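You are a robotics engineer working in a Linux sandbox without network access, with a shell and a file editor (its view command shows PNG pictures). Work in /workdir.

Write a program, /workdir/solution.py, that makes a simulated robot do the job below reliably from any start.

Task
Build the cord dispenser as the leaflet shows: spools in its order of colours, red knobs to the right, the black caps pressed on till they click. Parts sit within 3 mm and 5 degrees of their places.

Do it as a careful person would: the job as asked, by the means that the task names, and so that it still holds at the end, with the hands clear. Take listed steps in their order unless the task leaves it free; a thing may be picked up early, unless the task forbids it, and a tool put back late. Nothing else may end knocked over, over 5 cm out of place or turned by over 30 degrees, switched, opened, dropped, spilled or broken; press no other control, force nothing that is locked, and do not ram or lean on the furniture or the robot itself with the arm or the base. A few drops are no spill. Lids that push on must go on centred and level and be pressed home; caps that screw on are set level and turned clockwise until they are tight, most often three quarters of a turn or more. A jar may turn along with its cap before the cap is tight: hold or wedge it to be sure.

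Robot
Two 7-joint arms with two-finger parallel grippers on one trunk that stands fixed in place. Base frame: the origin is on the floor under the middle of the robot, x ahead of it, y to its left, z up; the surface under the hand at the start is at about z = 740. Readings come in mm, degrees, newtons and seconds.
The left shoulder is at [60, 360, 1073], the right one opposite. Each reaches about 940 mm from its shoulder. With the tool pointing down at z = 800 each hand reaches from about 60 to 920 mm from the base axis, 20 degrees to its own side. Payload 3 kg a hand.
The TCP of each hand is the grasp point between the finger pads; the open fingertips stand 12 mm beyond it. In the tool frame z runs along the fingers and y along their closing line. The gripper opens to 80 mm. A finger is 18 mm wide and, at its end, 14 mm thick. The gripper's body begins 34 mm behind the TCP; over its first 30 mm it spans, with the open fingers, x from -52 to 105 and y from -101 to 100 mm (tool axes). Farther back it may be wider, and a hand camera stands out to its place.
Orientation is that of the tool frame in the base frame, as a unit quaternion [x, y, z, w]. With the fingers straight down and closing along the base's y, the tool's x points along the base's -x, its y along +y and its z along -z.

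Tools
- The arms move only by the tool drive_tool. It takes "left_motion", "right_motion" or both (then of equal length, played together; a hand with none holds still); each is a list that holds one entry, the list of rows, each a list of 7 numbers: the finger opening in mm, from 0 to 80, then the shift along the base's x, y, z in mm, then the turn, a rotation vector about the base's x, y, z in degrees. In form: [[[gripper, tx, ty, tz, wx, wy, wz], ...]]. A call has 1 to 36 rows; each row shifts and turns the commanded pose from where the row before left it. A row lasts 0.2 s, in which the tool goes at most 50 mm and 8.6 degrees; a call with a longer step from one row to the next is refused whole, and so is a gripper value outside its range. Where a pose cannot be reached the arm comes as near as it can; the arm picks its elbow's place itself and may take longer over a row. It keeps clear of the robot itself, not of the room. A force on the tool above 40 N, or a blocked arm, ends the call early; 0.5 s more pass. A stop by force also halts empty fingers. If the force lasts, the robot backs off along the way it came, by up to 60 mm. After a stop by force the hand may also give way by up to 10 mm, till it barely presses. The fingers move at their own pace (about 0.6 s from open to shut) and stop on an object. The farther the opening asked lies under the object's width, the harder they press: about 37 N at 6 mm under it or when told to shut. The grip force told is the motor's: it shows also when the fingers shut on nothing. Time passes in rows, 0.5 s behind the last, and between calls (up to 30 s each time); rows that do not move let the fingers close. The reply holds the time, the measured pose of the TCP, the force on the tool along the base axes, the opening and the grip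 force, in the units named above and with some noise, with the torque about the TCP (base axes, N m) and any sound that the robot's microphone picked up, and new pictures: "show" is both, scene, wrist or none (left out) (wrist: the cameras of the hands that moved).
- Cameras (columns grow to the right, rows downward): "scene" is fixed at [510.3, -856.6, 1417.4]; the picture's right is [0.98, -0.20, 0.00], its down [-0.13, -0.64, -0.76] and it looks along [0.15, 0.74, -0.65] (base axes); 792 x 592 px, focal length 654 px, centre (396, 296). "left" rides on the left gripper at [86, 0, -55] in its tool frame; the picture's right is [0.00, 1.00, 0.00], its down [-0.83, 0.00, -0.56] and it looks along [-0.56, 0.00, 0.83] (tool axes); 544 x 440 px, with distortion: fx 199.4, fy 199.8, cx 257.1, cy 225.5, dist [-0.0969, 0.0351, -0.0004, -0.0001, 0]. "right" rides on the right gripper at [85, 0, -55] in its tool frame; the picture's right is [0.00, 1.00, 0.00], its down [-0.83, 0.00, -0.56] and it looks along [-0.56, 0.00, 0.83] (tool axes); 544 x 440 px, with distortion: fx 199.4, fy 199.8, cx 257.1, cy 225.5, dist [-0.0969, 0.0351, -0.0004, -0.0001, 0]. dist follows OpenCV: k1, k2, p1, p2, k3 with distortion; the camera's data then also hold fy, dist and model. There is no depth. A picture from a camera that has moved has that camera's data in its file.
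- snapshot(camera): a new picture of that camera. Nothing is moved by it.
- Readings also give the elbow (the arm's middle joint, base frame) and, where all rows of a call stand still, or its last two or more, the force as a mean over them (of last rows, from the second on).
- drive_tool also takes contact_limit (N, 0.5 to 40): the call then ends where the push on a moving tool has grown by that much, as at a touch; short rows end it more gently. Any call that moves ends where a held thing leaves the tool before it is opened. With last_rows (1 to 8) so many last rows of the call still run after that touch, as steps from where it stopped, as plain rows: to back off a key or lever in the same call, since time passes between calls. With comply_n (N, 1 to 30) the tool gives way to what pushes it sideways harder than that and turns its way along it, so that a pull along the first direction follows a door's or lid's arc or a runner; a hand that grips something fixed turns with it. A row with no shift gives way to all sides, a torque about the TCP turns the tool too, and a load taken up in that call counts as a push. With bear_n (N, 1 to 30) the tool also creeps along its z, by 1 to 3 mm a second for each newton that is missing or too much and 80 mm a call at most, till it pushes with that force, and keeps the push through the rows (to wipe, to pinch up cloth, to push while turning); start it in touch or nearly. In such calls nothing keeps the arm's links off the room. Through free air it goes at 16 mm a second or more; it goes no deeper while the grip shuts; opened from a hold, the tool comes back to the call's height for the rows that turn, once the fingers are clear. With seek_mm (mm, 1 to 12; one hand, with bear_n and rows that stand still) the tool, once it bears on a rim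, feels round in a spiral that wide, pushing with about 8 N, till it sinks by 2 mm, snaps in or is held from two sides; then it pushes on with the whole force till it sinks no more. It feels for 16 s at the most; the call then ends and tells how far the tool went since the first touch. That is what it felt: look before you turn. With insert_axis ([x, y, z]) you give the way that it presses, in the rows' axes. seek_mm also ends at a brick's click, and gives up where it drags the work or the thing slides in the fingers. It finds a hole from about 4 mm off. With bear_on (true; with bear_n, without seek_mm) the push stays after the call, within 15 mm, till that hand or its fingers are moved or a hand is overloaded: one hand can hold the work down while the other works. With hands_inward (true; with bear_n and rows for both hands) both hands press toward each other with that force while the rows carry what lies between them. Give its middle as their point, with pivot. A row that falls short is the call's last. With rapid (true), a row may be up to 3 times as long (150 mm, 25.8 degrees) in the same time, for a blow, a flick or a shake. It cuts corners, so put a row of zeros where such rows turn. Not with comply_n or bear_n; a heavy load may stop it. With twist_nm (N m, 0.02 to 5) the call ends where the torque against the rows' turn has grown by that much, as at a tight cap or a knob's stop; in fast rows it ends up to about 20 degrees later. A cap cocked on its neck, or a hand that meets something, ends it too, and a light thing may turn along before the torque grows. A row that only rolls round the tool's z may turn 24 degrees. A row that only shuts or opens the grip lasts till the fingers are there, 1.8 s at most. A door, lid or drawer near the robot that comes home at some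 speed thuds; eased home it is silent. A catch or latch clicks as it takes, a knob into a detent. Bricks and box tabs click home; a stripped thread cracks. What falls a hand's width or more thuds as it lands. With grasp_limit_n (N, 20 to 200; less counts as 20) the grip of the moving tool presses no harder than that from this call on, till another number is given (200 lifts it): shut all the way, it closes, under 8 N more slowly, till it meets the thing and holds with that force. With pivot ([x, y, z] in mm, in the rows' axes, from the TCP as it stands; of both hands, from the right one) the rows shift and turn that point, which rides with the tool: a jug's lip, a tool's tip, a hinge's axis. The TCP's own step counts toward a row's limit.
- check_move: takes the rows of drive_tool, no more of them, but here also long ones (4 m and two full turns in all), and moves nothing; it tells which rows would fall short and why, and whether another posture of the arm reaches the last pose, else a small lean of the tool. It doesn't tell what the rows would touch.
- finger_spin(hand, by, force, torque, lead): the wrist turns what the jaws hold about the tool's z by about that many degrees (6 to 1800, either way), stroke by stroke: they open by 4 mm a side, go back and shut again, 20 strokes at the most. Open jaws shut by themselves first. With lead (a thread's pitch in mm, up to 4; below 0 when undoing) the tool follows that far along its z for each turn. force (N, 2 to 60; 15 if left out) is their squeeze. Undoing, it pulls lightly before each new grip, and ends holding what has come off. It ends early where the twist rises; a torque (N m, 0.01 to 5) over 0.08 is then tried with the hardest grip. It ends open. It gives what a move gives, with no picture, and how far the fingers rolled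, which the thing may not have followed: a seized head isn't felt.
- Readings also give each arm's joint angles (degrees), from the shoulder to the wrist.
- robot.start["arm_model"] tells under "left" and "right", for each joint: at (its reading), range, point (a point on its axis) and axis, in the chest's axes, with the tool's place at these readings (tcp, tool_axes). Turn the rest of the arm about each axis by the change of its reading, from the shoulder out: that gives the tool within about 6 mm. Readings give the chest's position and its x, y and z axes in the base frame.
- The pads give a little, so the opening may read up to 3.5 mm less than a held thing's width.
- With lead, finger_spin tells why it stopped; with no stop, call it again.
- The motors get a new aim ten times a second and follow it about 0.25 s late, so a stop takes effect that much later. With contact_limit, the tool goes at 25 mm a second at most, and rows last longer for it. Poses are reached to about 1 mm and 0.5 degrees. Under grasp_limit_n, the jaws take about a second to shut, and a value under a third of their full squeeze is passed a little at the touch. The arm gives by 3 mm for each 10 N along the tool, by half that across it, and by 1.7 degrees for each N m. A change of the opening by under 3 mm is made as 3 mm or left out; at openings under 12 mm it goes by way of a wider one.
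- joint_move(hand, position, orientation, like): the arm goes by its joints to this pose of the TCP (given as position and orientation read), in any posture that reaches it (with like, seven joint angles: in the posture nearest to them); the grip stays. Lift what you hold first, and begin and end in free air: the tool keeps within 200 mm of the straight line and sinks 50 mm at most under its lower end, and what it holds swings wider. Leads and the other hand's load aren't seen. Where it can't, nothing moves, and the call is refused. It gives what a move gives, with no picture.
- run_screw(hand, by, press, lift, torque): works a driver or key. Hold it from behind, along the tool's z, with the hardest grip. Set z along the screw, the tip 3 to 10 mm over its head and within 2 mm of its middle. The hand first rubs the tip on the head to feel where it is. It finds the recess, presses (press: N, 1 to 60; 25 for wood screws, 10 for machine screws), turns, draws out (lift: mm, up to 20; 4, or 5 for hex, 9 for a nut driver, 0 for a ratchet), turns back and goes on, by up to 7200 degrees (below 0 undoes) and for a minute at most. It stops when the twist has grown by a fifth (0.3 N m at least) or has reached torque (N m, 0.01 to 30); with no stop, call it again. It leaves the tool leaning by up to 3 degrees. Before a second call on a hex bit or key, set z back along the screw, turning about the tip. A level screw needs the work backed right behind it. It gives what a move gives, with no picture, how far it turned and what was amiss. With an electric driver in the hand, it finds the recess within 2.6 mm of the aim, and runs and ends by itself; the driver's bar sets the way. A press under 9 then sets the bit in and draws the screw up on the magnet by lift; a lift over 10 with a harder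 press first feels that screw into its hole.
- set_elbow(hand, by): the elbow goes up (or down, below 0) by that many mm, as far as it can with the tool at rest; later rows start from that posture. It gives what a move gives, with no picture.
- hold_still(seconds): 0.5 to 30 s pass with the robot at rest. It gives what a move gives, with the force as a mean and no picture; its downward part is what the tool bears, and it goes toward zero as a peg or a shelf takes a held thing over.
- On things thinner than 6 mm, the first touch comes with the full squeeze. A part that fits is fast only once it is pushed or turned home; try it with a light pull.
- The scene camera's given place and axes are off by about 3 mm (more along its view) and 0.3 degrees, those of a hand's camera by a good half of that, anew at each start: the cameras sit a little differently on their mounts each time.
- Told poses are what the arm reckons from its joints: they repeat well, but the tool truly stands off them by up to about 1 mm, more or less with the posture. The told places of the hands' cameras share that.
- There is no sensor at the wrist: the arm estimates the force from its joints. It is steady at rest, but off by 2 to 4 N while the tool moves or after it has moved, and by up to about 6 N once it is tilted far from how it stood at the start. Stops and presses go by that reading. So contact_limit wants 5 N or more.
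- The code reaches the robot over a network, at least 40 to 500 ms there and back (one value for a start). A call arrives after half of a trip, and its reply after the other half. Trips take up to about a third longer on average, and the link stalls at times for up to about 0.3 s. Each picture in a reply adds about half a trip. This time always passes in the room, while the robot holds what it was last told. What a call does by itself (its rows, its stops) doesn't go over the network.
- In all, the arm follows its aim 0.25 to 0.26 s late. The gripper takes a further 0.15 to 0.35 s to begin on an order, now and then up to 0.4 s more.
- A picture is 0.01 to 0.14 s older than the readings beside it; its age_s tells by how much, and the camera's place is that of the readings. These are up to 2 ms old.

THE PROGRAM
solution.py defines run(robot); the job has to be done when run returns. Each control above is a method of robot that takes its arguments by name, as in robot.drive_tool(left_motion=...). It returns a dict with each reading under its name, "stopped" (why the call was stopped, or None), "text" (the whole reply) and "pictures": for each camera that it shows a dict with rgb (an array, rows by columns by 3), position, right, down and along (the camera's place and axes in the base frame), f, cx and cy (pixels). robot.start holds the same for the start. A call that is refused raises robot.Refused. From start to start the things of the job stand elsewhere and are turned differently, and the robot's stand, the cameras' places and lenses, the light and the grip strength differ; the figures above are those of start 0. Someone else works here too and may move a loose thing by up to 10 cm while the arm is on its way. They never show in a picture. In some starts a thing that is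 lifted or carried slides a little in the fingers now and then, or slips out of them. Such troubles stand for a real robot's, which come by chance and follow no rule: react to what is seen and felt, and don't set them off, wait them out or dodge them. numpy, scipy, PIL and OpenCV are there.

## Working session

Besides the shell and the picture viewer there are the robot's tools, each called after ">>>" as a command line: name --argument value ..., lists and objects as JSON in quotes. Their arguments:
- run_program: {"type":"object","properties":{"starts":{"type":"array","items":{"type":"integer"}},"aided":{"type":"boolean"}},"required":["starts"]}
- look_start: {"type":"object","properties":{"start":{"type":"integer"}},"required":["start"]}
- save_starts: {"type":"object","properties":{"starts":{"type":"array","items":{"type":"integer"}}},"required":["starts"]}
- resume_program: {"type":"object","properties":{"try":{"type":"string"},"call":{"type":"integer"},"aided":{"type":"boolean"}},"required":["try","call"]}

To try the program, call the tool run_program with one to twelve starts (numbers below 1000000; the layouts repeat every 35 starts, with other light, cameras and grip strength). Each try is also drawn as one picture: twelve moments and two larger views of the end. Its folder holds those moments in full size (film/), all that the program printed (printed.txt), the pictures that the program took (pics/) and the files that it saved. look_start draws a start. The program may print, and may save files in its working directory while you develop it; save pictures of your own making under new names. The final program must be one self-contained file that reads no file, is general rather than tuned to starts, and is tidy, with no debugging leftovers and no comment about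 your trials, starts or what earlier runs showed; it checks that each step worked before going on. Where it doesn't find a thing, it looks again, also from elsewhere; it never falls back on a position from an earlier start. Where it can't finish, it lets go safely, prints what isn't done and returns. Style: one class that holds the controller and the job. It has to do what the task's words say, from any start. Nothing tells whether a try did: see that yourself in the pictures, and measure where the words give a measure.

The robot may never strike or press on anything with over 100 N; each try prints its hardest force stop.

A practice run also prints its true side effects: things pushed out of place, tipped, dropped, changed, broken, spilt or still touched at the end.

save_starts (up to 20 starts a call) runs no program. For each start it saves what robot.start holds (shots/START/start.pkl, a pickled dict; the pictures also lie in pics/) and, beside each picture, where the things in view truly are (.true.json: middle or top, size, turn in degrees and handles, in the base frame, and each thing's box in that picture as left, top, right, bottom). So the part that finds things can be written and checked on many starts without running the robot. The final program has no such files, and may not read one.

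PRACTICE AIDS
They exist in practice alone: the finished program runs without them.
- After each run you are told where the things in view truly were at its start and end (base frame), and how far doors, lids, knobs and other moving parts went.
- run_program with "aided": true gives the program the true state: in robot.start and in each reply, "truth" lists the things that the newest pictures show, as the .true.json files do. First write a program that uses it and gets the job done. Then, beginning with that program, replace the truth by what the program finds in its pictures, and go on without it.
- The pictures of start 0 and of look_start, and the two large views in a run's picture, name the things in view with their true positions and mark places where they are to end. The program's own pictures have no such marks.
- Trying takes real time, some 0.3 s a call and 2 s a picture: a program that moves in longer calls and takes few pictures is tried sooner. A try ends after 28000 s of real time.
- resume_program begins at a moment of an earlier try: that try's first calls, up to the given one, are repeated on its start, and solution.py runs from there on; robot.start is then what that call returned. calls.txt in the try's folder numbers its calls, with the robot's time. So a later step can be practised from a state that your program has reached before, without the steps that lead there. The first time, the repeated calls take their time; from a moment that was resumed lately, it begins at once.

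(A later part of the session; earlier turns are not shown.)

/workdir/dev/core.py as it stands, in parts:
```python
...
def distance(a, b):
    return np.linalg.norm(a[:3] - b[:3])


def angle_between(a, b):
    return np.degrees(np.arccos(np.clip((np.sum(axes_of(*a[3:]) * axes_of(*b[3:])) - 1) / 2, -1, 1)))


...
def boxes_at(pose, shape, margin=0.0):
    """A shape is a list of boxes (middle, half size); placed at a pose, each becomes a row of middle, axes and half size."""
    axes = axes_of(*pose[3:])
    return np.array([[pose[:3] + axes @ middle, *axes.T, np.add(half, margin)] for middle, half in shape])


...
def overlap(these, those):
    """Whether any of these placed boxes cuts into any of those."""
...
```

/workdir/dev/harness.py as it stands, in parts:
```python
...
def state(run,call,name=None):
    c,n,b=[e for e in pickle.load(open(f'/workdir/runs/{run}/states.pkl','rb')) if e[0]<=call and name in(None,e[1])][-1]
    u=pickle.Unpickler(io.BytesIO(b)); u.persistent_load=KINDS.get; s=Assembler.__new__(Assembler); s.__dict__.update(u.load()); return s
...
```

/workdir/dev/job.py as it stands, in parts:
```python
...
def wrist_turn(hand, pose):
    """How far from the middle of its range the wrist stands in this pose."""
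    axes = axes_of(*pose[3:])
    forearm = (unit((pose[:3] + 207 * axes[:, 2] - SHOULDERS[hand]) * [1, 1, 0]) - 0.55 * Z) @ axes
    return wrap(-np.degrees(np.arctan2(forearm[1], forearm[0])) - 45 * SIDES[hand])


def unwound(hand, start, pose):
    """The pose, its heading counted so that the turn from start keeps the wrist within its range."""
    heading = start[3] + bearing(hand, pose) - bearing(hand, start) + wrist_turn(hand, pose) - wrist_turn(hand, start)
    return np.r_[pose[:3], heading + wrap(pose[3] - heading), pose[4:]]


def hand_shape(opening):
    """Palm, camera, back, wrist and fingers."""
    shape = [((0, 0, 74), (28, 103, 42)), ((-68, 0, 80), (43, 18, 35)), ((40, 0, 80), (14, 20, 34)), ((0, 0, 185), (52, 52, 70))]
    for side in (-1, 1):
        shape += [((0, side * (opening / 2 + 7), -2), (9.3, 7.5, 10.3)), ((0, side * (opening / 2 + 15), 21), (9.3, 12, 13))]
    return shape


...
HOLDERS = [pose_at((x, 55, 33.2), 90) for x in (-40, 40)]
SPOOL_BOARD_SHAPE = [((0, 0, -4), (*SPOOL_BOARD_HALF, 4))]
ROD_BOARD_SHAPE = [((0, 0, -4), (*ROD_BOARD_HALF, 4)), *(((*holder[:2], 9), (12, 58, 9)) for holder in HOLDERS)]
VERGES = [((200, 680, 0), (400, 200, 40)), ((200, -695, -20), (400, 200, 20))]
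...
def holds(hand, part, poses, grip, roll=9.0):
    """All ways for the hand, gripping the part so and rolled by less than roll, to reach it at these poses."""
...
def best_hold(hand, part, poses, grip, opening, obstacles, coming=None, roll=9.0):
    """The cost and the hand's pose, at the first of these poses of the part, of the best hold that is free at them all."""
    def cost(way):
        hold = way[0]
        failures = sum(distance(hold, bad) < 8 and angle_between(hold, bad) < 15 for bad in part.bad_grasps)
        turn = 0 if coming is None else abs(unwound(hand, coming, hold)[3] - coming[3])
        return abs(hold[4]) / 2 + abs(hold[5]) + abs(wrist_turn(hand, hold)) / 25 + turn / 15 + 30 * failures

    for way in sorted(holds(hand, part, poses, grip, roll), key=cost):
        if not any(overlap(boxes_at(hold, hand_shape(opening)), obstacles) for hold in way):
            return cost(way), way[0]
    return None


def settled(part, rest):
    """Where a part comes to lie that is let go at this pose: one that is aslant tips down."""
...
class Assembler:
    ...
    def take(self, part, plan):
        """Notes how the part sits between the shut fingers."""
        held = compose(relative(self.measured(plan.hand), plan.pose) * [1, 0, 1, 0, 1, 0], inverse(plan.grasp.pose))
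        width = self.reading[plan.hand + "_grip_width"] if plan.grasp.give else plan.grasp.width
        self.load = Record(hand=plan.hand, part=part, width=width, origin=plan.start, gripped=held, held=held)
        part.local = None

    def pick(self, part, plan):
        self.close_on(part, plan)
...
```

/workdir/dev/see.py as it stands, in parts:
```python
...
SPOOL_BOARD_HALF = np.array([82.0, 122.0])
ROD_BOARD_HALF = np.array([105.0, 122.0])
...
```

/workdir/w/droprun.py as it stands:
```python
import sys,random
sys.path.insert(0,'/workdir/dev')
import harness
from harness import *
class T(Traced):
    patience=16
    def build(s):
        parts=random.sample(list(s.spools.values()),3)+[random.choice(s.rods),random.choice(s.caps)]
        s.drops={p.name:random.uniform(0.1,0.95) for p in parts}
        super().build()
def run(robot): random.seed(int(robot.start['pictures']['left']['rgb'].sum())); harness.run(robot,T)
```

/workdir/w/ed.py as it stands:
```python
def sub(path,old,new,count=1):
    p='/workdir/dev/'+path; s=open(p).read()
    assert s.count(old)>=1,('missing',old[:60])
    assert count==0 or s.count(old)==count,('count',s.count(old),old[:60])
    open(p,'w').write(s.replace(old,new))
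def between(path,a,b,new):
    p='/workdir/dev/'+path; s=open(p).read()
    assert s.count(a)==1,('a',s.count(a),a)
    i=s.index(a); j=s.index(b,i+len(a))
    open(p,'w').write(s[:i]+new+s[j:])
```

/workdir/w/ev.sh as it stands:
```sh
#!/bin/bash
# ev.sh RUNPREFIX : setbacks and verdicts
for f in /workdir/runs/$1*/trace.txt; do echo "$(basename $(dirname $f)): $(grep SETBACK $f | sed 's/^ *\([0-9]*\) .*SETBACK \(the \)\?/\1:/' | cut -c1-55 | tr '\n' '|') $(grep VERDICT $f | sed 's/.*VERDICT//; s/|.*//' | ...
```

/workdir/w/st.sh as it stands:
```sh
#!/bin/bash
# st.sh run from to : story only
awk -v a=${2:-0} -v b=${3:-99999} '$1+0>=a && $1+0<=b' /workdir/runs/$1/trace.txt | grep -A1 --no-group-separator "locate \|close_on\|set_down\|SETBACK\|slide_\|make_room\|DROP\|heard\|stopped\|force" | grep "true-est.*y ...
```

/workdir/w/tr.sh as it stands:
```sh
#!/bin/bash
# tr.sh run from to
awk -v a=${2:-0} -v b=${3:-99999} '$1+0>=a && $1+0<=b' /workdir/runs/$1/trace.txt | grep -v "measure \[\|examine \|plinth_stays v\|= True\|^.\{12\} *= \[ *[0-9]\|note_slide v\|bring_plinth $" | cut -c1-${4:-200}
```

>>> run_program --starts '[17,21,22,31,34,26]' --aided true

```text
start 17: the program ran to its end; ended at 212 s after 84 calls; force stops 0; side effects: none; picture: runs/038_start17/film.png
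truly, at the start (base frame, mm): dispenser plinth middle [711.0, -98.0, 757.0], turned -77.0 degrees; dispenser cheek middle [775.0, -307.0, 781.0], turned -81.0 degrees; dispenser cheek middle [788.0, -386.0, 781.0], turned -81.0 degrees; cherry cord spool middle [765.0, 125.0, 765.0], turned -3.0 degrees; tangerine cord spool middle [707.0, 208.0, 765.0], turned -3.0 degrees; canary cord spool middle [827.0, 122.0, 765.0], turned -3.0 degrees; fern cord spool middle [703.0, 128.0, 765.0], turned -3.0 degrees; cobalt cord spool middle [831.0, 202.0, 765.0], turned -3.0 degrees; iris cord spool middle [769.0, 205.0, 765.0], turned -3.0 degrees; spool rod middle [633.0, -370.0, 767.0], turned -171.0 degrees; spool rod middle [687.0, -362.0, 767.0], turned -171.0 degrees; rod cap middle [647.0, 211.0, 761.0], turned 177.0 degrees; rod cap middle [643.0, 131.0, 761.0], turned 177.0 degrees; spool board middle [741.0, 167.0, 749.0], turned -93.0 degrees; rod board middle [727.0, -354.0, 753.0], turned -81.0 degrees; spool pack middle [622.0, 425.0, 759.0], turned -95.0 degrees
truly, at the end (base frame, mm): dispenser plinth middle [665.0, -50.0, 757.0], turned -90.0 degrees; dispenser cheek middle [664.0, -124.0, 782.0], turned -90.0 degrees; dispenser cheek middle [665.0, 25.0, 782.0], turned -90.0 degrees; cherry cord spool middle [765.0, 125.0, 765.0], turned -3.0 degrees; tangerine cord spool middle [707.0, 208.0, 765.0], turned -3.0 degrees; canary cord spool middle [827.0, 122.0, 765.0], turned -3.0 degrees; fern cord spool middle [703.0, 128.0, 765.0], turned -3.0 degrees; cobalt cord spool middle [831.0, 202.0, 765.0], turned -3.0 degrees; iris cord spool middle [769.0, 205.0, 765.0], turned -3.0 degrees; spool rod middle [633.0, -370.0, 767.0], turned -171.0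 degrees; spool rod middle [687.0, -362.0, 767.0], turned -171.0 degrees; rod cap middle [647.0, 211.0, 761.0], turned 177.0 degrees; rod cap middle [643.0, 131.0, 761.0], turned 177.0 degrees; spool pack middle [622.0, 425.0, 759.0], turned -95.0 degrees; spool board middle [741.0, 167.0, 749.0], turned -93.0 degrees; spool pack middle [622.0, 519.0, 759.0], turned -86.0 degrees
worst 312.6 far 10  2

start 21: the program ran to its end; ended at 677 s after 211 calls; force stops 5, the hardest at 40 N; side effects: none; picture: runs/038_start21/film.png
truly, at the start (base frame, mm): dispenser plinth middle [704.0, -133.0, 757.0], turned -121.0 degrees; dispenser cheek middle [788.0, -355.0, 781.0], turned -92.0 degrees; dispenser cheek middle [785.0, -435.0, 781.0], turned -92.0 degrees; cherry cord spool middle [767.0, 80.0, 765.0], turned 0.0 degrees; tangerine cord spool middle [705.0, 160.0, 765.0], turned 0.0 degrees; canary cord spool middle [829.0, 80.0, 765.0], turned 0.0 degrees; fern cord spool middle [705.0, 80.0, 765.0], turned 0.0 degrees; cobalt cord spool middle [829.0, 160.0, 765.0], turned 0.0 degrees; iris cord spool middle [767.0, 160.0, 765.0], turned 0.0 degrees; spool rod middle [636.0, -392.0, 767.0], turned 178.0 degrees; spool rod middle [691.0, -393.0, 767.0], turned 178.0 degrees; rod cap middle [644.0, 160.0, 761.0], turned 180.0 degrees; rod cap middle [644.0, 80.0, 761.0], turned 180.0 degrees; spool pack middle [622.0, 375.0, 759.0], turned -95.0 degrees; spool pack middle [710.0, 375.0, 759.0], turned -84.0 degrees; spool board middle [740.0, 120.0, 749.0], turned -90.0 degrees
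truly, at the end (base frame, mm): dispenser plinth middle [650.0, -75.0, 757.0], turned -91.0 degrees; dispenser cheek middle [648.0, -150.0, 782.0], turned -91.0 degrees; dispenser cheek middle [651.0, -1.0, 782.0], turned 88.0 degrees; cherry cord spool middle [767.0, 80.0, 765.0], turned 0.0 degrees; tangerine cord spool middle [705.0, 160.0, 765.0], turned 0.0 degrees; canary cord spool middle [829.0, 80.0, 765.0], turned 0.0 degrees; fern cord spool middle [705.0, 80.0, 765.0], turned 0.0 degrees; cobalt cord spool middle [829.0, 160.0, 765.0], turned 0.0 degrees; iris cord spool middle [767.0, 160.0, 765.0], turned 0.0 degrees; spool rod middle [637.0, -391.0, 767.0], turned 179.0 degrees; spool rod middle [692.0, -393.0, 767.0], turned 179.0 degrees; rod cap middle [644.0, 160.0, 761.0], turned 180.0 degrees; rod cap middle [644.0, 80.0, 761.0], turned 180.0 degrees; spool board middle [740.0, 120.0, 749.0], turned -90.0 degrees; spool pack middle [622.0, 469.0, 759.0], turned -86.0 degrees; spool pack middle [622.0, 375.0, 759.0], turned -95.0 degrees
worst 314.4 far 10 dispenser cheek [-0.5 -0.3  0.3] 180 3

start 22: the program ran to its end; ended at 388 s after 122 calls; force stops 0; side effects: none; picture: runs/038_start22/film.png
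truly, at the start (base frame, mm): dispenser plinth middle [771.0, -67.0, 757.0], turned -71.0 degrees; dispenser cheek middle [845.0, -319.0, 781.0], turned -93.0 degrees; dispenser cheek middle [841.0, -399.0, 781.0], turned -93.0 degrees; cherry cord spool middle [817.0, 130.0, 765.0], turned 0.0 degrees; tangerine cord spool middle [755.0, 210.0, 765.0], turned 0.0 degrees; canary cord spool middle [879.0, 130.0, 765.0], turned 0.0 degrees; fern cord spool middle [755.0, 130.0, 765.0], turned 0.0 degrees; cobalt cord spool middle [879.0, 210.0, 765.0], turned 0.0 degrees; iris cord spool middle [817.0, 210.0, 765.0], turned 0.0 degrees; spool rod middle [692.0, -352.0, 767.0], turned 177.0 degrees; spool rod middle [747.0, -355.0, 767.0], turned 177.0 degrees; rod cap middle [694.0, 210.0, 761.0], turned 180.0 degrees; rod cap middle [694.0, 130.0, 761.0], turned 180.0 degrees; rod board middle [788.0, -356.0, 753.0], turned -93.0 degrees; spool board middle [790.0, 170.0, 749.0], turned -90.0 degrees; calculator middle [400.0, -580.0, 810.0], turned 174.0 degrees
truly, at the end (base frame, mm): dispenser plinth middle [691.0, -20.0, 757.0], turned -90.0 degrees; dispenser cheek middle [690.0, -94.0, 782.0], turned -90.0 degrees; dispenser cheek middle [805.0, -205.0, 744.0], turned 59.0 degrees; cherry cord spool middle [817.0, 130.0, 765.0], turned 0.0 degrees; tangerine cord spool middle [755.0, 210.0, 765.0], turned 0.0 degrees; canary cord spool middle [879.0, 130.0, 765.0], turned 0.0 degrees; fern cord spool middle [755.0, 130.0, 765.0], turned 0.0 degrees; cobalt cord spool middle [879.0, 210.0, 765.0], turned 0.0 degrees; iris cord spool middle [817.0, 210.0, 765.0], turned 0.0 degrees; spool rod middle [693.0, -352.0, 767.0], turned 177.0 degrees; spool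 rod middle [748.0, -354.0, 767.0], turned 177.0 degrees; rod cap middle [694.0, 210.0, 761.0], turned 180.0 degrees; rod cap middle [694.0, 130.0, 761.0], turned 180.0 degrees; rod board middle [788.0, -355.0, 753.0], turned -93.0 degrees; leaflet middle [1063.0, -121.0, 873.0], turned -91.0 degrees; spool pack middle [672.0, 425.0, 759.0], turned -95.0 degrees
CRASH s.py", line 111, in g
    if len(s.events)>s.patience: raise RuntimeError('too many setbacks')
                                 ^^^^^^^^^^^^^^^^^^^^^^^^^^^^^^^^^^^^^^^
RuntimeError: too many setbacks

worst 329.9 far 11  8

start 31: the program ran to its end; ended at 377 s after 133 calls; force stops 0; side effects: none; picture: runs/038_start31/film.png
truly, at the start (base frame, mm): dispenser plinth middle [719.0, -88.0, 757.0], turned -55.0 degrees; dispenser cheek middle [791.0, -325.0, 781.0], turned -97.0 degrees; dispenser cheek middle [781.0, -405.0, 781.0], turned -97.0 degrees; cherry cord spool middle [767.0, 130.0, 765.0], turned 0.0 degrees; tangerine cord spool middle [705.0, 210.0, 765.0], turned 0.0 degrees; canary cord spool middle [829.0, 130.0, 765.0], turned 0.0 degrees; fern cord spool middle [705.0, 130.0, 765.0], turned 0.0 degrees; cobalt cord spool middle [829.0, 210.0, 765.0], turned 0.0 degrees; iris cord spool middle [767.0, 210.0, 765.0], turned 0.0 degrees; spool rod middle [636.0, -348.0, 767.0], turned 173.0 degrees; spool rod middle [691.0, -355.0, 767.0], turned 173.0 degrees; rod cap middle [644.0, 210.0, 761.0], turned 180.0 degrees; rod cap middle [644.0, 130.0, 761.0], turned 180.0 degrees; spool pack middle [622.0, 425.0, 759.0], turned -95.0 degrees; spool board middle [740.0, 170.0, 749.0], turned -90.0 degrees; spool pack middle [710.0, 425.0, 759.0],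 turned -84.0 degrees
truly, at the end (base frame, mm): dispenser plinth middle [675.0, -33.0, 757.0], turned -91.0 degrees; dispenser cheek middle [674.0, -108.0, 782.0], turned -91.0 degrees; dispenser cheek middle [677.0, 41.0, 782.0], turned -91.0 degrees; cherry cord spool middle [767.0, 130.0, 765.0], turned 0.0 degrees; tangerine cord spool middle [705.0, 210.0, 765.0], turned 0.0 degrees; canary cord spool middle [829.0, 130.0, 765.0], turned 0.0 degrees; fern cord spool middle [705.0, 130.0, 765.0], turned 0.0 degrees; cobalt cord spool middle [829.0, 210.0, 765.0], turned 0.0 degrees; iris cord spool middle [767.0, 210.0, 765.0], turned 0.0 degrees; spool rod middle [636.0, -349.0, 767.0], turned 173.0 degrees; spool rod middle [691.0, -355.0, 767.0], turned 173.0 degrees; rod cap middle [644.0, 210.0, 761.0], turned 180.0 degrees; rod cap middle [644.0, 130.0, 761.0], turned 180.0 degrees; spool board middle [740.0, 170.0, 749.0], turned -90.0 degrees; spool pack middle [622.0, 425.0, 759.0], turned -95.0 degrees; spool pack middle [622.0, 519.0, 759.0], turned -86.0 degrees
worst 318.3 far 10 dispenser cheek [1.5 0.3 0.3] 180 3

start 34: the program ran to its end; ended at 216 s after 78 calls; force stops 0; side effects: none; picture: runs/038_start34/film.png
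truly, at the start (base frame, mm): dispenser plinth middle [772.0, -64.0, 757.0], turned -89.0 degrees; dispenser cheek middle [830.0, -327.0, 781.0], turned -89.0 degrees; dispenser cheek middle [831.0, -407.0, 781.0], turned -89.0 degrees; cherry cord spool middle [817.0, 130.0, 765.0], turned 0.0 degrees; tangerine cord spool middle [755.0, 210.0, 765.0], turned 0.0 degrees; canary cord spool middle [879.0, 130.0, 765.0], turned 0.0 degrees; fern cord spool middle [755.0, 130.0, 765.0], turned 0.0 degrees; cobalt cord spool middle [879.0, 210.0, 765.0], turned 0.0 degrees; iris cord spool middle [817.0, 210.0, 765.0], turned 0.0 degrees; spool rod middle [680.0, -370.0, 767.0], turned -179.0 degrees; spool rod middle [735.0, -369.0, 767.0], turned -179.0 degrees; rod cap middle [694.0, 210.0, 761.0], turned 180.0 degrees; rod cap middle [694.0, 130.0, 761.0], turned 180.0 degrees; rod board middle [776.0, -368.0, 753.0], turned -89.0 degrees; calculator middle [400.0, -580.0, 810.0], turned 174.0 degrees; spool pack middle [672.0, 425.0, 759.0], turned -95.0 degrees
truly, at the end (base frame, mm): dispenser plinth middle [686.0, -20.0, 757.0], turned -90.0 degrees; dispenser cheek middle [686.0, -95.0, 782.0], turned -90.0 degrees; dispenser cheek middle [687.0, 54.0, 782.0], turned -90.0 degrees; cherry cord spool middle [817.0, 130.0, 765.0], turned 0.0 degrees; tangerine cord spool middle [755.0, 210.0, 765.0], turned 0.0 degrees; canary cord spool middle [879.0, 130.0, 765.0], turned 0.0 degrees; fern cord spool middle [755.0, 130.0, 765.0], turned 0.0 degrees; cobalt cord spool middle [879.0, 210.0, 765.0], turned 0.0 degrees; iris cord spool middle [817.0, 210.0, 765.0], turned 0.0 degrees; spool rod middle [680.0, -370.0, 767.0], turned -179.0 degrees; spool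 rod middle [735.0, -369.0, 767.0], turned -179.0 degrees; rod cap middle [694.0, 210.0, 761.0], turned 180.0 degrees; rod cap middle [694.0, 130.0, 761.0], turned 180.0 degrees; spool board middle [790.0, 170.0, 749.0], turned -90.0 degrees; spool pack middle [672.0, 425.0, 759.0], turned -95.0 degrees; spool pack middle [672.0, 519.0, 759.0], turned -86.0 degrees
worst 347.2 far 10  2

start 26: the program ran to its end; ended at 205 s after 77 calls; force stops 0; side effects: none; picture: runs/038_start26/film.png
truly, at the start (base frame, mm): dispenser plinth middle [769.0, -106.0, 757.0], turned -56.0 degrees; dispenser cheek middle [845.0, -330.0, 781.0], turned -90.0 degrees; dispenser cheek middle [845.0, -410.0, 781.0], turned -90.0 degrees; cherry cord spool middle [817.0, 130.0, 765.0], turned 0.0 degrees; tangerine cord spool middle [755.0, 210.0, 765.0], turned 0.0 degrees; canary cord spool middle [879.0, 130.0, 765.0], turned 0.0 degrees; fern cord spool middle [755.0, 130.0, 765.0], turned 0.0 degrees; cobalt cord spool middle [879.0, 210.0, 765.0], turned 0.0 degrees; iris cord spool middle [817.0, 210.0, 765.0], turned 0.0 degrees; spool rod middle [694.0, -371.0, 767.0], turned -180.0 degrees; spool rod middle [749.0, -371.0, 767.0], turned -180.0 degrees; rod cap middle [694.0, 210.0, 761.0], turned 180.0 degrees; rod cap middle [694.0, 130.0, 761.0], turned 180.0 degrees; spool pack middle [672.0, 425.0, 759.0], turned -95.0 degrees; spool board middle [790.0, 170.0, 749.0], turned -90.0 degrees; spool pack middle [760.0, 425.0, 759.0], turned -84.0 degrees
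truly, at the end (base frame, mm): dispenser plinth middle [670.0, -39.0, 757.0], turned -90.0 degrees; dispenser cheek middle [670.0, -114.0, 782.0], turned -90.0 degrees; dispenser cheek middle [671.0, 35.0, 782.0], turned -90.0 degrees; cherry cord spool middle [817.0, 130.0, 765.0], turned 0.0 degrees; tangerine cord spool middle [755.0, 210.0, 765.0], turned 0.0 degrees; canary cord spool middle [879.0, 130.0, 765.0], turned 0.0 degrees; fern cord spool middle [755.0, 130.0, 765.0], turned 0.0 degrees; cobalt cord spool middle [879.0, 210.0, 765.0], turned 0.0 degrees; iris cord spool middle [817.0, 210.0, 765.0], turned 0.0 degrees; spool rod middle [695.0, -371.0, 767.0], turned -180.0 degrees; spool rod middle [750.0, -370.0, 767.0], turned -180.0 degrees; rod cap middle [694.0, 210.0, 761.0], turned 180.0 degrees; rod cap middle [694.0, 130.0, 761.0], turned 180.0 degrees; spool pack middle [672.0, 425.0, 759.0], turned -95.0 degrees; spool board middle [790.0, 170.0, 749.0], turned -90.0 degrees; spool pack middle [672.0, 519.0, 759.0], turned -86.0 degrees
worst 332.8 far 10  2
```

```bash
cd /workdir; w/ev.sh 038 | cut -c1-200; w/st.sh 038_start22 60 100 150 | head -20; grep -c . runs/038_start22/trace.txt; w/st.sh 038_start21 0 215 130 | head -60
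```

```text
038_start17: 19:right cheek was dropped|58:left cheek was dropped|  worst 312.6 far 10  
038_start21: 16:right cheek was dropped|109:no way to grip the right cheek|165:left cheek was dropped|  worst 314.4 far 10 dispenser cheek [-0.5 -0.3  0.3] 180 
038_start22: 17:right cheek was dropped|56:left cheek was dropped|73:fingers did not get hold of the left cheek|82:fingers did not get hold of the left cheek|91:fingers did not get hold of the left ch
038_start26: 18:right cheek was dropped|54:left cheek was dropped|  worst 332.8 far 10  
038_start31: 17:right cheek was dropped|44:right cheek slipped out of the fingers|108:left cheek was dropped|  worst 318.3 far 10 dispenser cheek [1.5 0.3 0.3] 180 
038_start34: 18:right cheek was dropped|56:left cheek was dropped|  worst 347.2 far 10  
64 make_room left cheek
64 slide_clear left cheek
66 right [780 -233 771.7 -2.3 -0.2 -0.3] F [-0.5, 1.3, -0.1] w 0.0 stopped in row 7 (right hand): the force on the tool changed by as muc 
70 close_on left cheek plan(right [0 10.9 0 20 0 -90 ] at [805.4 -204.7 755.4 -2.5 20 -0 ] cost 43)
72 right [805.3 -205.6 765 -2.8 20.3 -0.8] F [-1.2, 0.1, 0.2] w 73.1 stopped in row 4 (right hand): the force on the tool changed by as muc 
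73 SETBACK the fingers did not get hold of the left cheek
79 close_on left cheek plan(right [-32 10.9 0 20 0 -90 ] at [773.4 -203.3 755.4 -2.5 20 -0 ] cost 38)
81 right [774.5 -202.4 765.3 -2.6 20 -0.4] F [-2.4, 1.4, 1.5] w 73.1 stopped in row 3 (right hand): the force on the tool changed by as muc 
82 SETBACK the fingers did not get hold of the left cheek
88 close_on left cheek plan(right [0 10.9 0 20 0 -90 ] at [805.4 -204.7 755.4 -2.5 20 -0 ] cost 73)
90 right [805.8 -204.4 765.6 -2.3 20.2 0.1] F [-1.8, 1.0, 0.6] w 72.8 stopped in row 3 (right hand): the force on the tool changed by as muc 
91 SETBACK the fingers did not get hold of the left cheek
97 close_on left cheek plan(right [-32 10.9 0 20 0 -90 ] at [773.5 -203.3 755.4 -2.4 20 -0 ] cost 68)
100 right [773.5 -203 765.1 -2.6 20.2 -0.5] F [-1.2, 1.8, 1.7] w 72.8 stopped in row 3 (right hand): the force on the tool changed by as muc 
226
10 close_on right cheek plan(right [0 0 11 0 8 0.] at [788.3 -353.7 792.2 -0.8 8 0 ] cost 6)
14 DROP the right cheek row 5
16 SETBACK the right cheek was dropped
24 make_room right cheek
24 slide_clear right cheek
26 right [781.9 -383.9 787.1 135.2 -22 0.1] F [0.9, 1.2, -0.3] w 0.0 stopped in row 6 (right hand): the force on the tool changed 
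27 right [801.1 -348.6 788.5 135.3 -22.3 -0.1] F [0.3, 2.4, 0.3] w 0.0 stopped in row 12 (right hand): the force on the tool passe
39 make_room right cheek
39 slide_clear right cheek
41 right [802.3 -351.8 786.2 -2.2 -0 0.5] F [-1.4, 1.2, -0.1] w 0.0 stopped in row 7 (right hand): the force on the tool changed b
42 right [805.6 -346 786 -2.2 0.3 0 ] F [-1.6, 0.3, 0.1] w 0.0 stopped in row 6 (right hand): the force on the tool passed its lim
52 make_room right cheek
52 slide_clear right cheek
54 right [804.5 -348.1 786.3 175.1 0.1 0.1] F [0.3, 3.1, -0.8] w 0.0 stopped in row 7 (right hand): the force on the tool changed 
55 right [806.9 -345.9 786.3 175.1 -0.1 0.3] F [-0.3, 2.8, -2.2] w 0.0 stopped in row 6 (right hand): the force on the tool passed
65 make_room right cheek
65 slide_clear right cheek
67 right [806.1 -343.8 786.2 -4.1 -0.1 -0.1] F [-0.1, 1.0, -0.6] w 0.0 stopped in row 7 (right hand): the force on the tool change
68 right [815.4 -304.3 772.2 -4.2 0 -0.2] F [0.6, 1.7, -0.2] w 0.0 stopped in row 12 (right hand): the force on the tool passed it
80 make_room right cheek
80 slide_clear right cheek
82 right [817.7 -307.1 772.3 -5.8 -0.1 -0.1] F [0.2, 1.2, -1.1] w 0.0 stopped in row 7 (right hand): the force on the tool changed
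83 right [824.1 -251.1 761.3 -5.8 0.1 -0.2] F [-3.3, 0.5, 3.4] w 10.1 stopped in row 15 (right hand): the force on the tool passed
93 make_room right cheek
93 slide_clear right cheek
95 right [826 -256.1 763.8 129.6 -21.8 -0 ] F [0.3, 0.6, -0.9] w 0.0 stopped in row 6 (right hand): the force on the tool changed 
99 close_on right cheek plan(right [-32 8.5 0 0 0 -90 ] at [804.4 -226 752.6 -4.9 -0 -0 ] cost 2)
103 set_down [700 -551 744.5 0 0 90 ]
109 SETBACK no way to grip the right cheek
116 close_on right cheek plan(right [-32 10.9 0 20 0 -90 ] at [732.6 -551.1 755.4 -179.8 20 0 ] cost 16)
120 set_down [700 -551 790 0 90 0.]
131 close_on right cheek plan(right [28 0 14 0 -45 0.] at [686.4 -550.3 818 -0.4 45 0 ] cost 53)
147 slide_plinth [643.8 -77 768 -90 0 0 ]
148 close_on right cheek plan(right [0 0 11 0 8 0.] at [665.6 -195.3 793 149 8 0 ] cost 8)
158 close_on left cheek plan(right [0 0 11 0 8 0.] at [786.1 -433.5 792.2 -1 8 0 ] cost 6)
163 DROP the left cheek row 12
165 SETBACK the left cheek was dropped
173 make_room left cheek
173 slide_clear left cheek
175 right [742.3 -254.8 761.4 176.7 0.2 -0.1] F [-0.1, 1.4, 0.3] w 0.0 stopped in row 7 (right hand): the force on the tool change
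179 close_on left cheek plan(right [0 10.9 0 20 0 -90 ] at [763.3 -232.3 755.4 -3.2 20 0 ] cost 18)
183 set_down [760 -227 790 0 90 0.]
191 close_on left cheek plan(right [28 0 14 0 -45 0.] at [745.5 -227.1 818 1.7 45 0 ] cost 56)
```

```bash
cd /workdir/w; cat > e1.py <<'E'
from ed import *
sub('job.py','''SPOOL_BOARD_SHAPE = [((0, 0, -4), (*SPOOL_BOARD_HALF, 4))]
ROD_BOARD_SHAPE = [((0, 0, -4), (*ROD_BOARD_HALF, 4)),''','''SPOOL_BOARD_SHAPE = [((0, 0, -4), (*SPOOL_BOARD_HALF + 3, 4))]
ROD_BOARD_SHAPE = [((0, 0, -4), (*ROD_BOARD_HALF + 3, 4)),''')
between('job.py','''    def cost(way):
        hold = way[0]''','''    return None


def settled''','''    def failures(hold):
        return sum(distance(hold, bad) < 8 and angle_between(hold, bad) < 25 for bad in part.bad_grasps)

    def cost(way):
        hold = way[0]
        turn = 0 if coming is None else abs(unwound(hand, coming, hold)[3] - coming[3])
        return abs(hold[4]) / 2 + abs(hold[5]) + abs(wrist_turn(hand, hold)) / 25 + turn / 15 + 30 * failures(hold)

    for way in sorted(holds(hand, part, poses, grip, roll), key=cost):
        if failures(way[0]) < 2 and not any(overlap(boxes_at(hold, hand_shape(opening)), obstacles) for hold in way):
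            return cost(way), way[0]
''')
sub('job.py','''        part.local = None

    def pick(''','''        part.local, part.bad_grasps = None, []

    def pick(''')
E
python3 e1.py; python3 - <<'E'
import sys; sys.path.insert(0,'/workdir/dev')
from harness import *
s=state('038_start22',75,'fetch'); print(s.rod_board, s.cheeks[1].pose)
E
cp droprun.py ../solution.py
```

```text
[ 788. -356.  748.  -92.    0.    0.] [ 759.7 -155.6  762.    -1.5    0.3   -0.5]
```

>>> run_program --starts '[1,5,9,14,22,27]' --aided true

```text
start 1: the program ran to its end; ended at 1006 s after 410 calls; force stops 0; side effects: none; picture: runs/039_start1/film.png
truly, at the start (base frame, mm): dispenser plinth middle [747.0, -83.0, 757.0], turned -109.0 degrees; dispenser cheek middle [784.0, -320.0, 781.0], turned -91.0 degrees; dispenser cheek middle [782.0, -400.0, 781.0], turned -91.0 degrees; cherry cord spool middle [767.0, 130.0, 765.0], turned 0.0 degrees; tangerine cord spool middle [705.0, 210.0, 765.0], turned 0.0 degrees; canary cord spool middle [829.0, 130.0, 765.0], turned 0.0 degrees; fern cord spool middle [705.0, 130.0, 765.0], turned 0.0 degrees; cobalt cord spool middle [829.0, 210.0, 765.0], turned 0.0 degrees; iris cord spool middle [767.0, 210.0, 765.0], turned 0.0 degrees; spool rod middle [632.0, -358.0, 767.0], turned 179.0 degrees; spool rod middle [687.0, -359.0, 767.0], turned 179.0 degrees; rod cap middle [644.0, 210.0, 761.0], turned 180.0 degrees; rod cap middle [644.0, 130.0, 761.0], turned 180.0 degrees; spool board middle [740.0, 170.0, 749.0], turned -90.0 degrees; spool pack middle [622.0, 425.0, 759.0], turned -95.0 degrees; spool pack middle [710.0, 425.0, 759.0], turned -84.0 degrees
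truly, at the end (base frame, mm): dispenser plinth middle [676.0, -38.0, 757.0], turned -91.0 degrees; dispenser cheek middle [674.0, -113.0, 782.0], turned -91.0 degrees; dispenser cheek middle [677.0, 36.0, 782.0], turned -91.0 degrees; cherry cord spool middle [649.0, 8.0, 783.0], turned 178.0 degrees; tangerine cord spool middle [649.0, -37.0, 782.0], turned -1.0 degrees; canary cord spool middle [648.0, -84.0, 782.0], turned 179.0 degrees; fern cord spool middle [705.0, 6.0, 782.0], turned -1.0 degrees; cobalt cord spool middle [704.0, -40.0, 782.0], turned -1.0 degrees; iris cord spool middle [703.0, -85.0, 782.0], turned -1.0 degrees; spool rod middle [648.0, -41.0, 782.0], turned 179.0 degrees; spool rod middle [704.0, -42.0, 782.0], turned -1.0 degrees; rod cap middle [706.0, 51.0, 782.0], turned -1.0 degrees; rod cap middle [650.0, 52.0, 782.0], turned -1.0 degrees; spool pack middle [622.0, 425.0, 759.0], turned -95.0 degrees; calculator middle [350.0, -580.0, 810.0], turned 174.0 degrees; spool pack middle [622.0, 519.0, 759.0], turned -86.0 degrees
The cord dispenser is built.
worst 1.7 far 0  5

start 5: the program ran to its end; ended at 968 s after 380 calls; force stops 0; side effects: none; picture: runs/039_start5/film.png
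truly, at the start (base frame, mm): dispenser plinth middle [713.0, -107.0, 757.0], turned -86.0 degrees; dispenser cheek middle [797.0, -320.0, 781.0], turned -93.0 degrees; dispenser cheek middle [792.0, -399.0, 781.0], turned -93.0 degrees; cherry cord spool middle [767.0, 130.0, 765.0], turned 0.0 degrees; tangerine cord spool middle [705.0, 210.0, 765.0], turned 0.0 degrees; canary cord spool middle [829.0, 130.0, 765.0], turned 0.0 degrees; fern cord spool middle [705.0, 130.0, 765.0], turned 0.0 degrees; cobalt cord spool middle [829.0, 210.0, 765.0], turned 0.0 degrees; iris cord spool middle [767.0, 210.0, 765.0], turned 0.0 degrees; spool rod middle [644.0, -352.0, 767.0], turned 177.0 degrees; spool rod middle [699.0, -355.0, 767.0], turned 177.0 degrees; rod cap middle [644.0, 210.0, 761.0], turned 180.0 degrees; rod cap middle [644.0, 130.0, 761.0], turned 180.0 degrees; rod board middle [739.0, -356.0, 753.0], turned -93.0 degrees; spool board middle [740.0, 170.0, 749.0], turned -90.0 degrees; spool pack middle [622.0, 425.0, 759.0], turned -95.0 degrees
truly, at the end (base frame, mm): dispenser plinth middle [667.0, -49.0, 757.0], turned -90.0 degrees; dispenser cheek middle [666.0, -124.0, 782.0], turned -90.0 degrees; dispenser cheek middle [666.0, 25.0, 782.0], turned -90.0 degrees; cherry cord spool middle [639.0, -4.0, 782.0], turned 0.0 degrees; tangerine cord spool middle [638.0, -51.0, 782.0], turned 180.0 degrees; canary cord spool middle [639.0, -96.0, 782.0], turned 0.0 degrees; fern cord spool middle [695.0, -4.0, 783.0], turned 0.0 degrees; cobalt cord spool middle [695.0, -50.0, 782.0], turned 0.0 degrees; iris cord spool middle [695.0, -96.0, 782.0], turned 0.0 degrees; spool rod middle [638.0, -53.0, 782.0], turned -180.0 degrees; spool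 rod middle [694.0, -52.0, 782.0], turned -180.0 degrees; rod cap middle [694.0, 41.0, 782.0], turned 180.0 degrees; rod cap middle [638.0, 40.0, 782.0], turned 180.0 degrees; spool pack middle [622.0, 425.0, 759.0], turned -95.0 degrees; calculator middle [350.0, -580.0, 810.0], turned 174.0 degrees; spool pack middle [622.0, 519.0, 759.0], turned -86.0 degrees
The cord dispenser is built.
worst 2.3 far 0  6

start 9: the program ran to its end; ended at 2301 s after 755 calls; force stops 1, the hardest at 43 N; side effects: cd cap1 on the floor; picture: runs/039_start9/film.png
truly, at the start (base frame, mm): dispenser plinth middle [756.0, -63.0, 757.0], turned -98.0 degrees; dispenser cheek middle [834.0, -325.0, 781.0], turned -88.0 degrees; dispenser cheek middle [837.0, -405.0, 781.0], turned -88.0 degrees; cherry cord spool middle [817.0, 130.0, 765.0], turned 0.0 degrees; tangerine cord spool middle [755.0, 210.0, 765.0], turned 0.0 degrees; canary cord spool middle [879.0, 130.0, 765.0], turned 0.0 degrees; fern cord spool middle [755.0, 130.0, 765.0], turned 0.0 degrees; cobalt cord spool middle [879.0, 210.0, 765.0], turned 0.0 degrees; iris cord spool middle [817.0, 210.0, 765.0], turned 0.0 degrees; spool rod middle [685.0, -372.0, 767.0], turned -178.0 degrees; spool rod middle [740.0, -370.0, 767.0], turned -178.0 degrees; rod cap middle [694.0, 210.0, 761.0], turned 180.0 degrees; rod cap middle [694.0, 130.0, 761.0], turned 180.0 degrees; rod board middle [780.0, -367.0, 753.0], turned -88.0 degrees; spool pack middle [672.0, 425.0, 759.0], turned -95.0 degrees; spool board middle [790.0, 170.0, 749.0], turned -90.0 degrees
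truly, at the end (base frame, mm): dispenser plinth middle [688.0, -13.0, 757.0], turned -89.0 degrees; dispenser cheek middle [689.0, -88.0, 782.0], turned -90.0 degrees; dispenser cheek middle [687.0, 61.0, 782.0], turned -89.0 degrees; cherry cord spool middle [659.0, 32.0, 783.0], turned 1.0 degrees; tangerine cord spool middle [659.0, -14.0, 783.0], turned 1.0 degrees; canary cord spool middle [661.0, -59.0, 782.0], turned 1.0 degrees; fern cord spool middle [716.0, 33.0, 782.0], turned 1.0 degrees; cobalt cord spool middle [716.0, -12.0, 783.0], turned -179.0 degrees; iris cord spool middle [717.0, -59.0, 783.0], turned 1.0 degrees; spool rod middle [660.0, -18.0, 782.0], turned -179.0 degrees; spool rod middle [716.0, -17.0, 782.0], turned -179.0 degrees; rod cap middle [466.0, 135.0, 9.0], turned -79.0 degrees; rod cap middle [659.0, 75.0, 782.0], turned -179.0 degrees; calculator middle [400.0, -580.0, 810.0], turned 174.0 degrees; rubber stamp middle [430.0, -700.0, 839.0], turned -172.0 degrees; spool pack middle [672.0, 425.0, 759.0], turned -95.0 degrees
Could not press on the second cap: the second cap is not to be found. Not done: press on the second cap; centre the first rod; centre the second rod; check the cheeks and the spools.
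worst 55.5 far 1  16

start 14: the program ran to its end; ended at 391 s after 154 calls; force stops 0; side effects: none; picture: runs/039_start14/film.png
truly, at the start (base frame, mm): dispenser plinth middle [749.0, -143.0, 757.0], turned -84.0 degrees; dispenser cheek middle [782.0, -355.0, 781.0], turned -85.0 degrees; dispenser cheek middle [789.0, -435.0, 781.0], turned -85.0 degrees; cherry cord spool middle [767.0, 80.0, 765.0], turned 0.0 degrees; tangerine cord spool middle [705.0, 160.0, 765.0], turned 0.0 degrees; canary cord spool middle [829.0, 80.0, 765.0], turned 0.0 degrees; fern cord spool middle [705.0, 80.0, 765.0], turned 0.0 degrees; cobalt cord spool middle [829.0, 160.0, 765.0], turned 0.0 degrees; iris cord spool middle [767.0, 160.0, 765.0], turned 0.0 degrees; spool rod middle [636.0, -409.0, 767.0], turned -175.0 degrees; spool rod middle [691.0, -405.0, 767.0], turned -175.0 degrees; rod cap middle [644.0, 160.0, 761.0], turned 180.0 degrees; rod cap middle [644.0, 80.0, 761.0], turned 180.0 degrees; spool board middle [740.0, 120.0, 749.0], turned -90.0 degrees; rod board middle [731.0, -400.0, 753.0], turned -85.0 degrees; spool pack middle [622.0, 375.0, 759.0], turned -95.0 degrees
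truly, at the end (base frame, mm): dispenser plinth middle [649.0, -73.0, 757.0], turned -91.0 degrees; dispenser cheek middle [648.0, -148.0, 782.0], turned -90.0 degrees; dispenser cheek middle [650.0, 1.0, 782.0], turned -91.0 degrees; cherry cord spool middle [768.0, 80.0, 766.0], turned 0.0 degrees; tangerine cord spool middle [705.0, 160.0, 766.0], turned 0.0 degrees; canary cord spool middle [830.0, 81.0, 765.0], turned 0.0 degrees; fern cord spool middle [678.0, -27.0, 782.0], turned -1.0 degrees; cobalt cord spool middle [891.0, -29.0, 755.0], turned 0.0 degrees; iris cord spool middle [677.0, -120.0, 782.0], turned -1.0 degrees; spool rod middle [636.0, -409.0, 767.0], turned -175.0 degrees; spool rod middle [691.0, -405.0, 767.0], turned -175.0 degrees; rod cap middle [647.0, 160.0, 761.0], turned 0.0 degrees; rod cap middle [647.0, 81.0, 761.0], turned 3.0 degrees; spool pack middle [622.0, 469.0, 759.0], turned -86.0 degrees; spool pack middle [622.0, 375.0, 759.0], turned -95.0 degrees; calculator middle [350.0, -630.0, 810.0], turned 174.0 degrees
Could not lay the back row of spools: no way to grip the blue spool. Not done: lay the back row of spools; lay the front row of spools; thread the first rod; thread the second rod; press on the first cap; press on the second cap; centre the first rod; centre the second rod; check the cheeks and the spools.
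worst 333.4 far 8  8

start 22: the program ran to its end; ended at 1125 s after 405 calls; force stops 0; side effects: none; picture: runs/039_start22/film.png
truly, at the start (base frame, mm): dispenser plinth middle [771.0, -67.0, 757.0], turned -71.0 degrees; dispenser cheek middle [845.0, -319.0, 781.0], turned -93.0 degrees; dispenser cheek middle [841.0, -399.0, 781.0], turned -93.0 degrees; cherry cord spool middle [817.0, 130.0, 765.0], turned 0.0 degrees; tangerine cord spool middle [755.0, 210.0, 765.0], turned 0.0 degrees; canary cord spool middle [879.0, 130.0, 765.0], turned 0.0 degrees; fern cord spool middle [755.0, 130.0, 765.0], turned 0.0 degrees; cobalt cord spool middle [879.0, 210.0, 765.0], turned 0.0 degrees; iris cord spool middle [817.0, 210.0, 765.0], turned 0.0 degrees; spool rod middle [692.0, -352.0, 767.0], turned 177.0 degrees; spool rod middle [747.0, -355.0, 767.0], turned 177.0 degrees; rod cap middle [694.0, 210.0, 761.0], turned 180.0 degrees; rod cap middle [694.0, 130.0, 761.0], turned 180.0 degrees; rod board middle [788.0, -356.0, 753.0], turned -93.0 degrees; spool board middle [790.0, 170.0, 749.0], turned -90.0 degrees; calculator middle [400.0, -580.0, 810.0], turned 174.0 degrees
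truly, at the end (base frame, mm): dispenser plinth middle [691.0, -20.0, 757.0], turned -91.0 degrees; dispenser cheek middle [690.0, -94.0, 782.0], turned -91.0 degrees; dispenser cheek middle [692.0, 55.0, 782.0], turned -91.0 degrees; cherry cord spool middle [664.0, 26.0, 782.0], turned -1.0 degrees; tangerine cord spool middle [664.0, -20.0, 782.0], turned 179.0 degrees; canary cord spool middle [662.0, -66.0, 782.0], turned -1.0 degrees; fern cord spool middle [720.0, 25.0, 783.0], turned -180.0 degrees; cobalt cord spool middle [720.0, -21.0, 782.0], turned 179.0 degrees; iris cord spool middle [718.0, -66.0, 782.0], turned 179.0 degrees; spool rod middle [663.0, -23.0, 782.0], turned 179.0 degrees; spool rod middle [719.0, -23.0, 782.0], turned 179.0 degrees; rod cap middle [720.0, 70.0, 782.0], turned 178.0 degrees; rod cap middle [664.0, 70.0, 782.0], turned 179.0 degrees; calculator middle [400.0, -580.0, 810.0], turned 174.0 degrees; rubber stamp middle [430.0, -700.0, 839.0], turned -172.0 degrees; spool pack middle [672.0, 425.0, 759.0], turned -95.0 degrees
The cord dispenser is built.
worst 1.6 far 0  7

start 27: the program ran to its end; ended at 1206 s after 364 calls; force stops 0; side effects: cd rod1 on the floor; picture: runs/039_start27/film.png
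truly, at the start (base frame, mm): dispenser plinth middle [736.0, -99.0, 757.0], turned -74.0 degrees; dispenser cheek middle [789.0, -324.0, 781.0], turned -91.0 degrees; dispenser cheek middle [788.0, -404.0, 781.0], turned -91.0 degrees; cherry cord spool middle [767.0, 130.0, 765.0], turned 0.0 degrees; tangerine cord spool middle [705.0, 210.0, 765.0], turned 0.0 degrees; canary cord spool middle [829.0, 130.0, 765.0], turned 0.0 degrees; fern cord spool middle [705.0, 130.0, 765.0], turned 0.0 degrees; cobalt cord spool middle [829.0, 210.0, 765.0], turned 0.0 degrees; iris cord spool middle [767.0, 210.0, 765.0], turned 0.0 degrees; spool rod middle [638.0, -363.0, 767.0], turned 179.0 degrees; spool rod middle [693.0, -364.0, 767.0], turned 179.0 degrees; rod cap middle [644.0, 210.0, 761.0], turned 180.0 degrees; rod cap middle [644.0, 130.0, 761.0], turned 180.0 degrees; spool board middle [740.0, 170.0, 749.0], turned -90.0 degrees; rod board middle [734.0, -363.0, 753.0], turned -91.0 degrees; spool pack middle [710.0, 425.0, 759.0], turned -84.0 degrees
truly, at the end (base frame, mm): dispenser plinth middle [672.0, -41.0, 757.0], turned -90.0 degrees; dispenser cheek middle [671.0, -116.0, 782.0], turned -90.0 degrees; dispenser cheek middle [672.0, 33.0, 782.0], turned -90.0 degrees; cherry cord spool middle [644.0, 4.0, 782.0], turned 0.0 degrees; tangerine cord spool middle [643.0, -41.0, 782.0], turned 180.0 degrees; canary cord spool middle [644.0, -88.0, 782.0], turned -2.0 degrees; fern cord spool middle [700.0, 4.0, 782.0], turned 0.0 degrees; cobalt cord spool middle [700.0, -43.0, 783.0], turned 179.0 degrees; iris cord spool middle [700.0, -88.0, 782.0], turned 0.0 degrees; spool rod middle [211.0, -574.0, 7.0], turned 88.0 degrees; spool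 rod middle [693.0, -363.0, 767.0], turned 180.0 degrees; rod cap middle [646.0, 210.0, 761.0], turned 0.0 degrees; rod cap middle [647.0, 130.0, 761.0], turned 1.0 degrees; spool pack middle [622.0, 425.0, 759.0], turned -95.0 degrees; calculator middle [350.0, -580.0, 810.0], turned 174.0 degrees; spool pack middle [622.0, 519.0, 759.0], turned -86.0 degrees
Could not thread the first rod: the first rod is not to be found. Not done: thread the first rod; thread the second rod; press on the first cap; press on the second cap; centre the first rod; centre the second rod; check the cheeks and the spools.
worst 322.3 far 4  11
```

```bash
cd /workdir; for f in runs/039*/trace.txt; do echo "$(basename $(dirname $f)): $(grep SETBACK $f | sed 's/^ *\([0-9]*\) .*SETBACK \(the \)\?/\1:/' | cut -c1-50 | tr '\n' '|')"; done | cut -c1-700; w/st.sh 039_start27 195 235 140 | head -30;  w/st.sh 039_start14 60 120 140 | head -30
```

```text
039_start1: 72:green spool was dropped|100:purple spool was dropped|185:orange spool was dropped|244:first rod was dropped|359:second cap was dropped|
039_start14: 60:green spool was dropped|107:blue spool was dropped|118:no way to grip the blue spool|124:no way to grip the blue spool|130:no way to grip the blue spool|136:no way to grip the blue spool|142:no way to grip the blue spool|148:no way to grip the blue spool|
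039_start22: 74:green spool was dropped|103:purple spool was dropped|143:blue spool slipped out of the fingers|155:blue spool slipped out of the fingers|224:orange spool was dropped|283:second rod was dropped|327:fingers did not get hold of the first cap|
039_start27: 64:green spool was dropped|108:blue spool was dropped|182:orange spool was dropped|218:first rod was dropped|237:first rod is not to be found|257:first rod is not to be found|277:first rod is not to be found|297:first rod is not to be found|317:first rod is not to be found|337:first rod is not to be found|357:first rod is not to be found|
039_start5: 74:green spool was dropped|130:red spool was dropped|175:orange spool was dropped|210:first rod was dropped|224:fingers did not get hold of the first rod|333:second cap was dropped|
039_start9: 88:blue spool was dropped|114:red spool was dropped|176:orange spool was dropped|243:second rod was dropped|308:rod is not in its holes|389:cap has not clicked|408:cap has not clicked|448:second cap is not to be found|514:second cap is not to be found|549:second cap is not to be found|585:second cap is not to be found|615:second cap is not to be found|651:second cap is not to be found|682:second cap is not to be found|714:second cap is not to be found|749:second cap is not to be found|
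205 close_on first rod plan(right [-7 0 3 180 -50 0.] at [637.2 -454.4 769.6 -89.5 -50 0 ] cost 29)
216 DROP the first rod row 6
218 right [643.4 -344 816.5 -90.1 -49.9 0.2] F [-0.4, 0.1, 3.7] w 0.0 ['heard: thud, thud']
218 SETBACK the first rod was dropped
60 SETBACK the green spool was dropped
67 close_on green spool plan(left [-3.1 0 8.5 0 20 0 ] at [676.7 60.7 773.7 -51.6 20 -4 ] cost 19)
81 close_on purple spool plan(left [0 0 7.5 0 0 0 ] at [767.8 160.8 772.8 -89.8 0 0 ] cost 1)
100 close_on blue spool plan(left [0 0 7.5 0 0 0 ] at [829.3 160.9 772.8 -89.8 0 4 ] cost 5)
105 DROP the blue spool row 13
107 SETBACK the blue spool was dropped
118 make_room blue spool
118 SETBACK no way to grip the blue spool
```

```bash
cd /workdir; w/st.sh 039_start9 235 450 175 | head -60; w/tr.sh 039_start14 105 119 170
```

```text
241 DROP the second rod row 7
243 SETBACK the second rod was dropped
253 close_on second rod plan(right [-7 0 3 180 -50 0.] at [723 -392.2 764.4 -86.9 -49.2 0 ] cost 29)
273 right [712.1 -275.4 787.5 -90.7 -61.4 0.5] F [3.5, -4.5, 1.5] w 18.6 stopped in row 16 (right hand): the force on the tool changed by as mu 
308 SETBACK the rod is not in its holes
318 close_on second rod plan(right [0 0 5 180 -10 0.] at [731.9 -228.1 756 -73.2 -36.4 -0 ] cost 62)
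324 set_down [743.6 -454.5 766.6 92.8 0 0 ]
334 close_on second rod plan(right [-7 0 3 180 -50 0.] at [744.7 -460.8 769.6 -86.9 -50 0 ] cost 29)
361 close_on first cap plan(left [-1 0 8.3 0 0 0 ] at [695.7 220.5 770.8 -88.5 0 0 ] cost 1)
387 left [660.2 94.5 789 -88.4 -0.5 -0.2] F [-1.1, 4.5, 0.7] w 0.0 right [661.9 -124.3 786.9 -90.2 0.6 0 ] F [-0.2, -2.7, 2.5] w 0.0 stopped in row 2 (left hand): the force on
389 SETBACK the cap has not clicked
395 left [658.2 110.4 788.1 -89 -0.2 0.1] F [-0.6, 1.1, -0.5] w 0.0 ['heard: thud, thud']
408 SETBACK the cap has not clicked
417 make_room first cap
448 SETBACK the second cap is not to be found
 105  271.1   = left
 105  271.1  DROP the blue spool row 13
 106  274.8  lose 
 107  276.6  SETBACK the blue spool was dropped
 107  276.6 recover 
 109  278.5 see_plinth left
 111  283.6  = [v40 v41] plinth [649.3 -73.4 768.3 -90.5] true-est [-0.3  0.4 -0.5] green [-47.   28.   14.5   0. ] purple [45.9 28.  14.5  0. ]
 111  283.6 set_spool blue spool
 111  283.6  fetch blue spool [left right] [[ 0.  28.  14.5  0.   0.   0. ]]
 111  283.6   locate blue spool
 112  286.9    survey 0
 115  294.6     = [v43 v44 v45]
 118  308.0    =  [891.3 -28.4 754.5  92.    0.    0. ] true-est [-0.6  0.4  0.5] yaw 0.0 tilt 90
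 118  308.0   make_room blue spool
 118  308.0    SETBACK no way to grip the blue spool
 118  308.0 recover 
```

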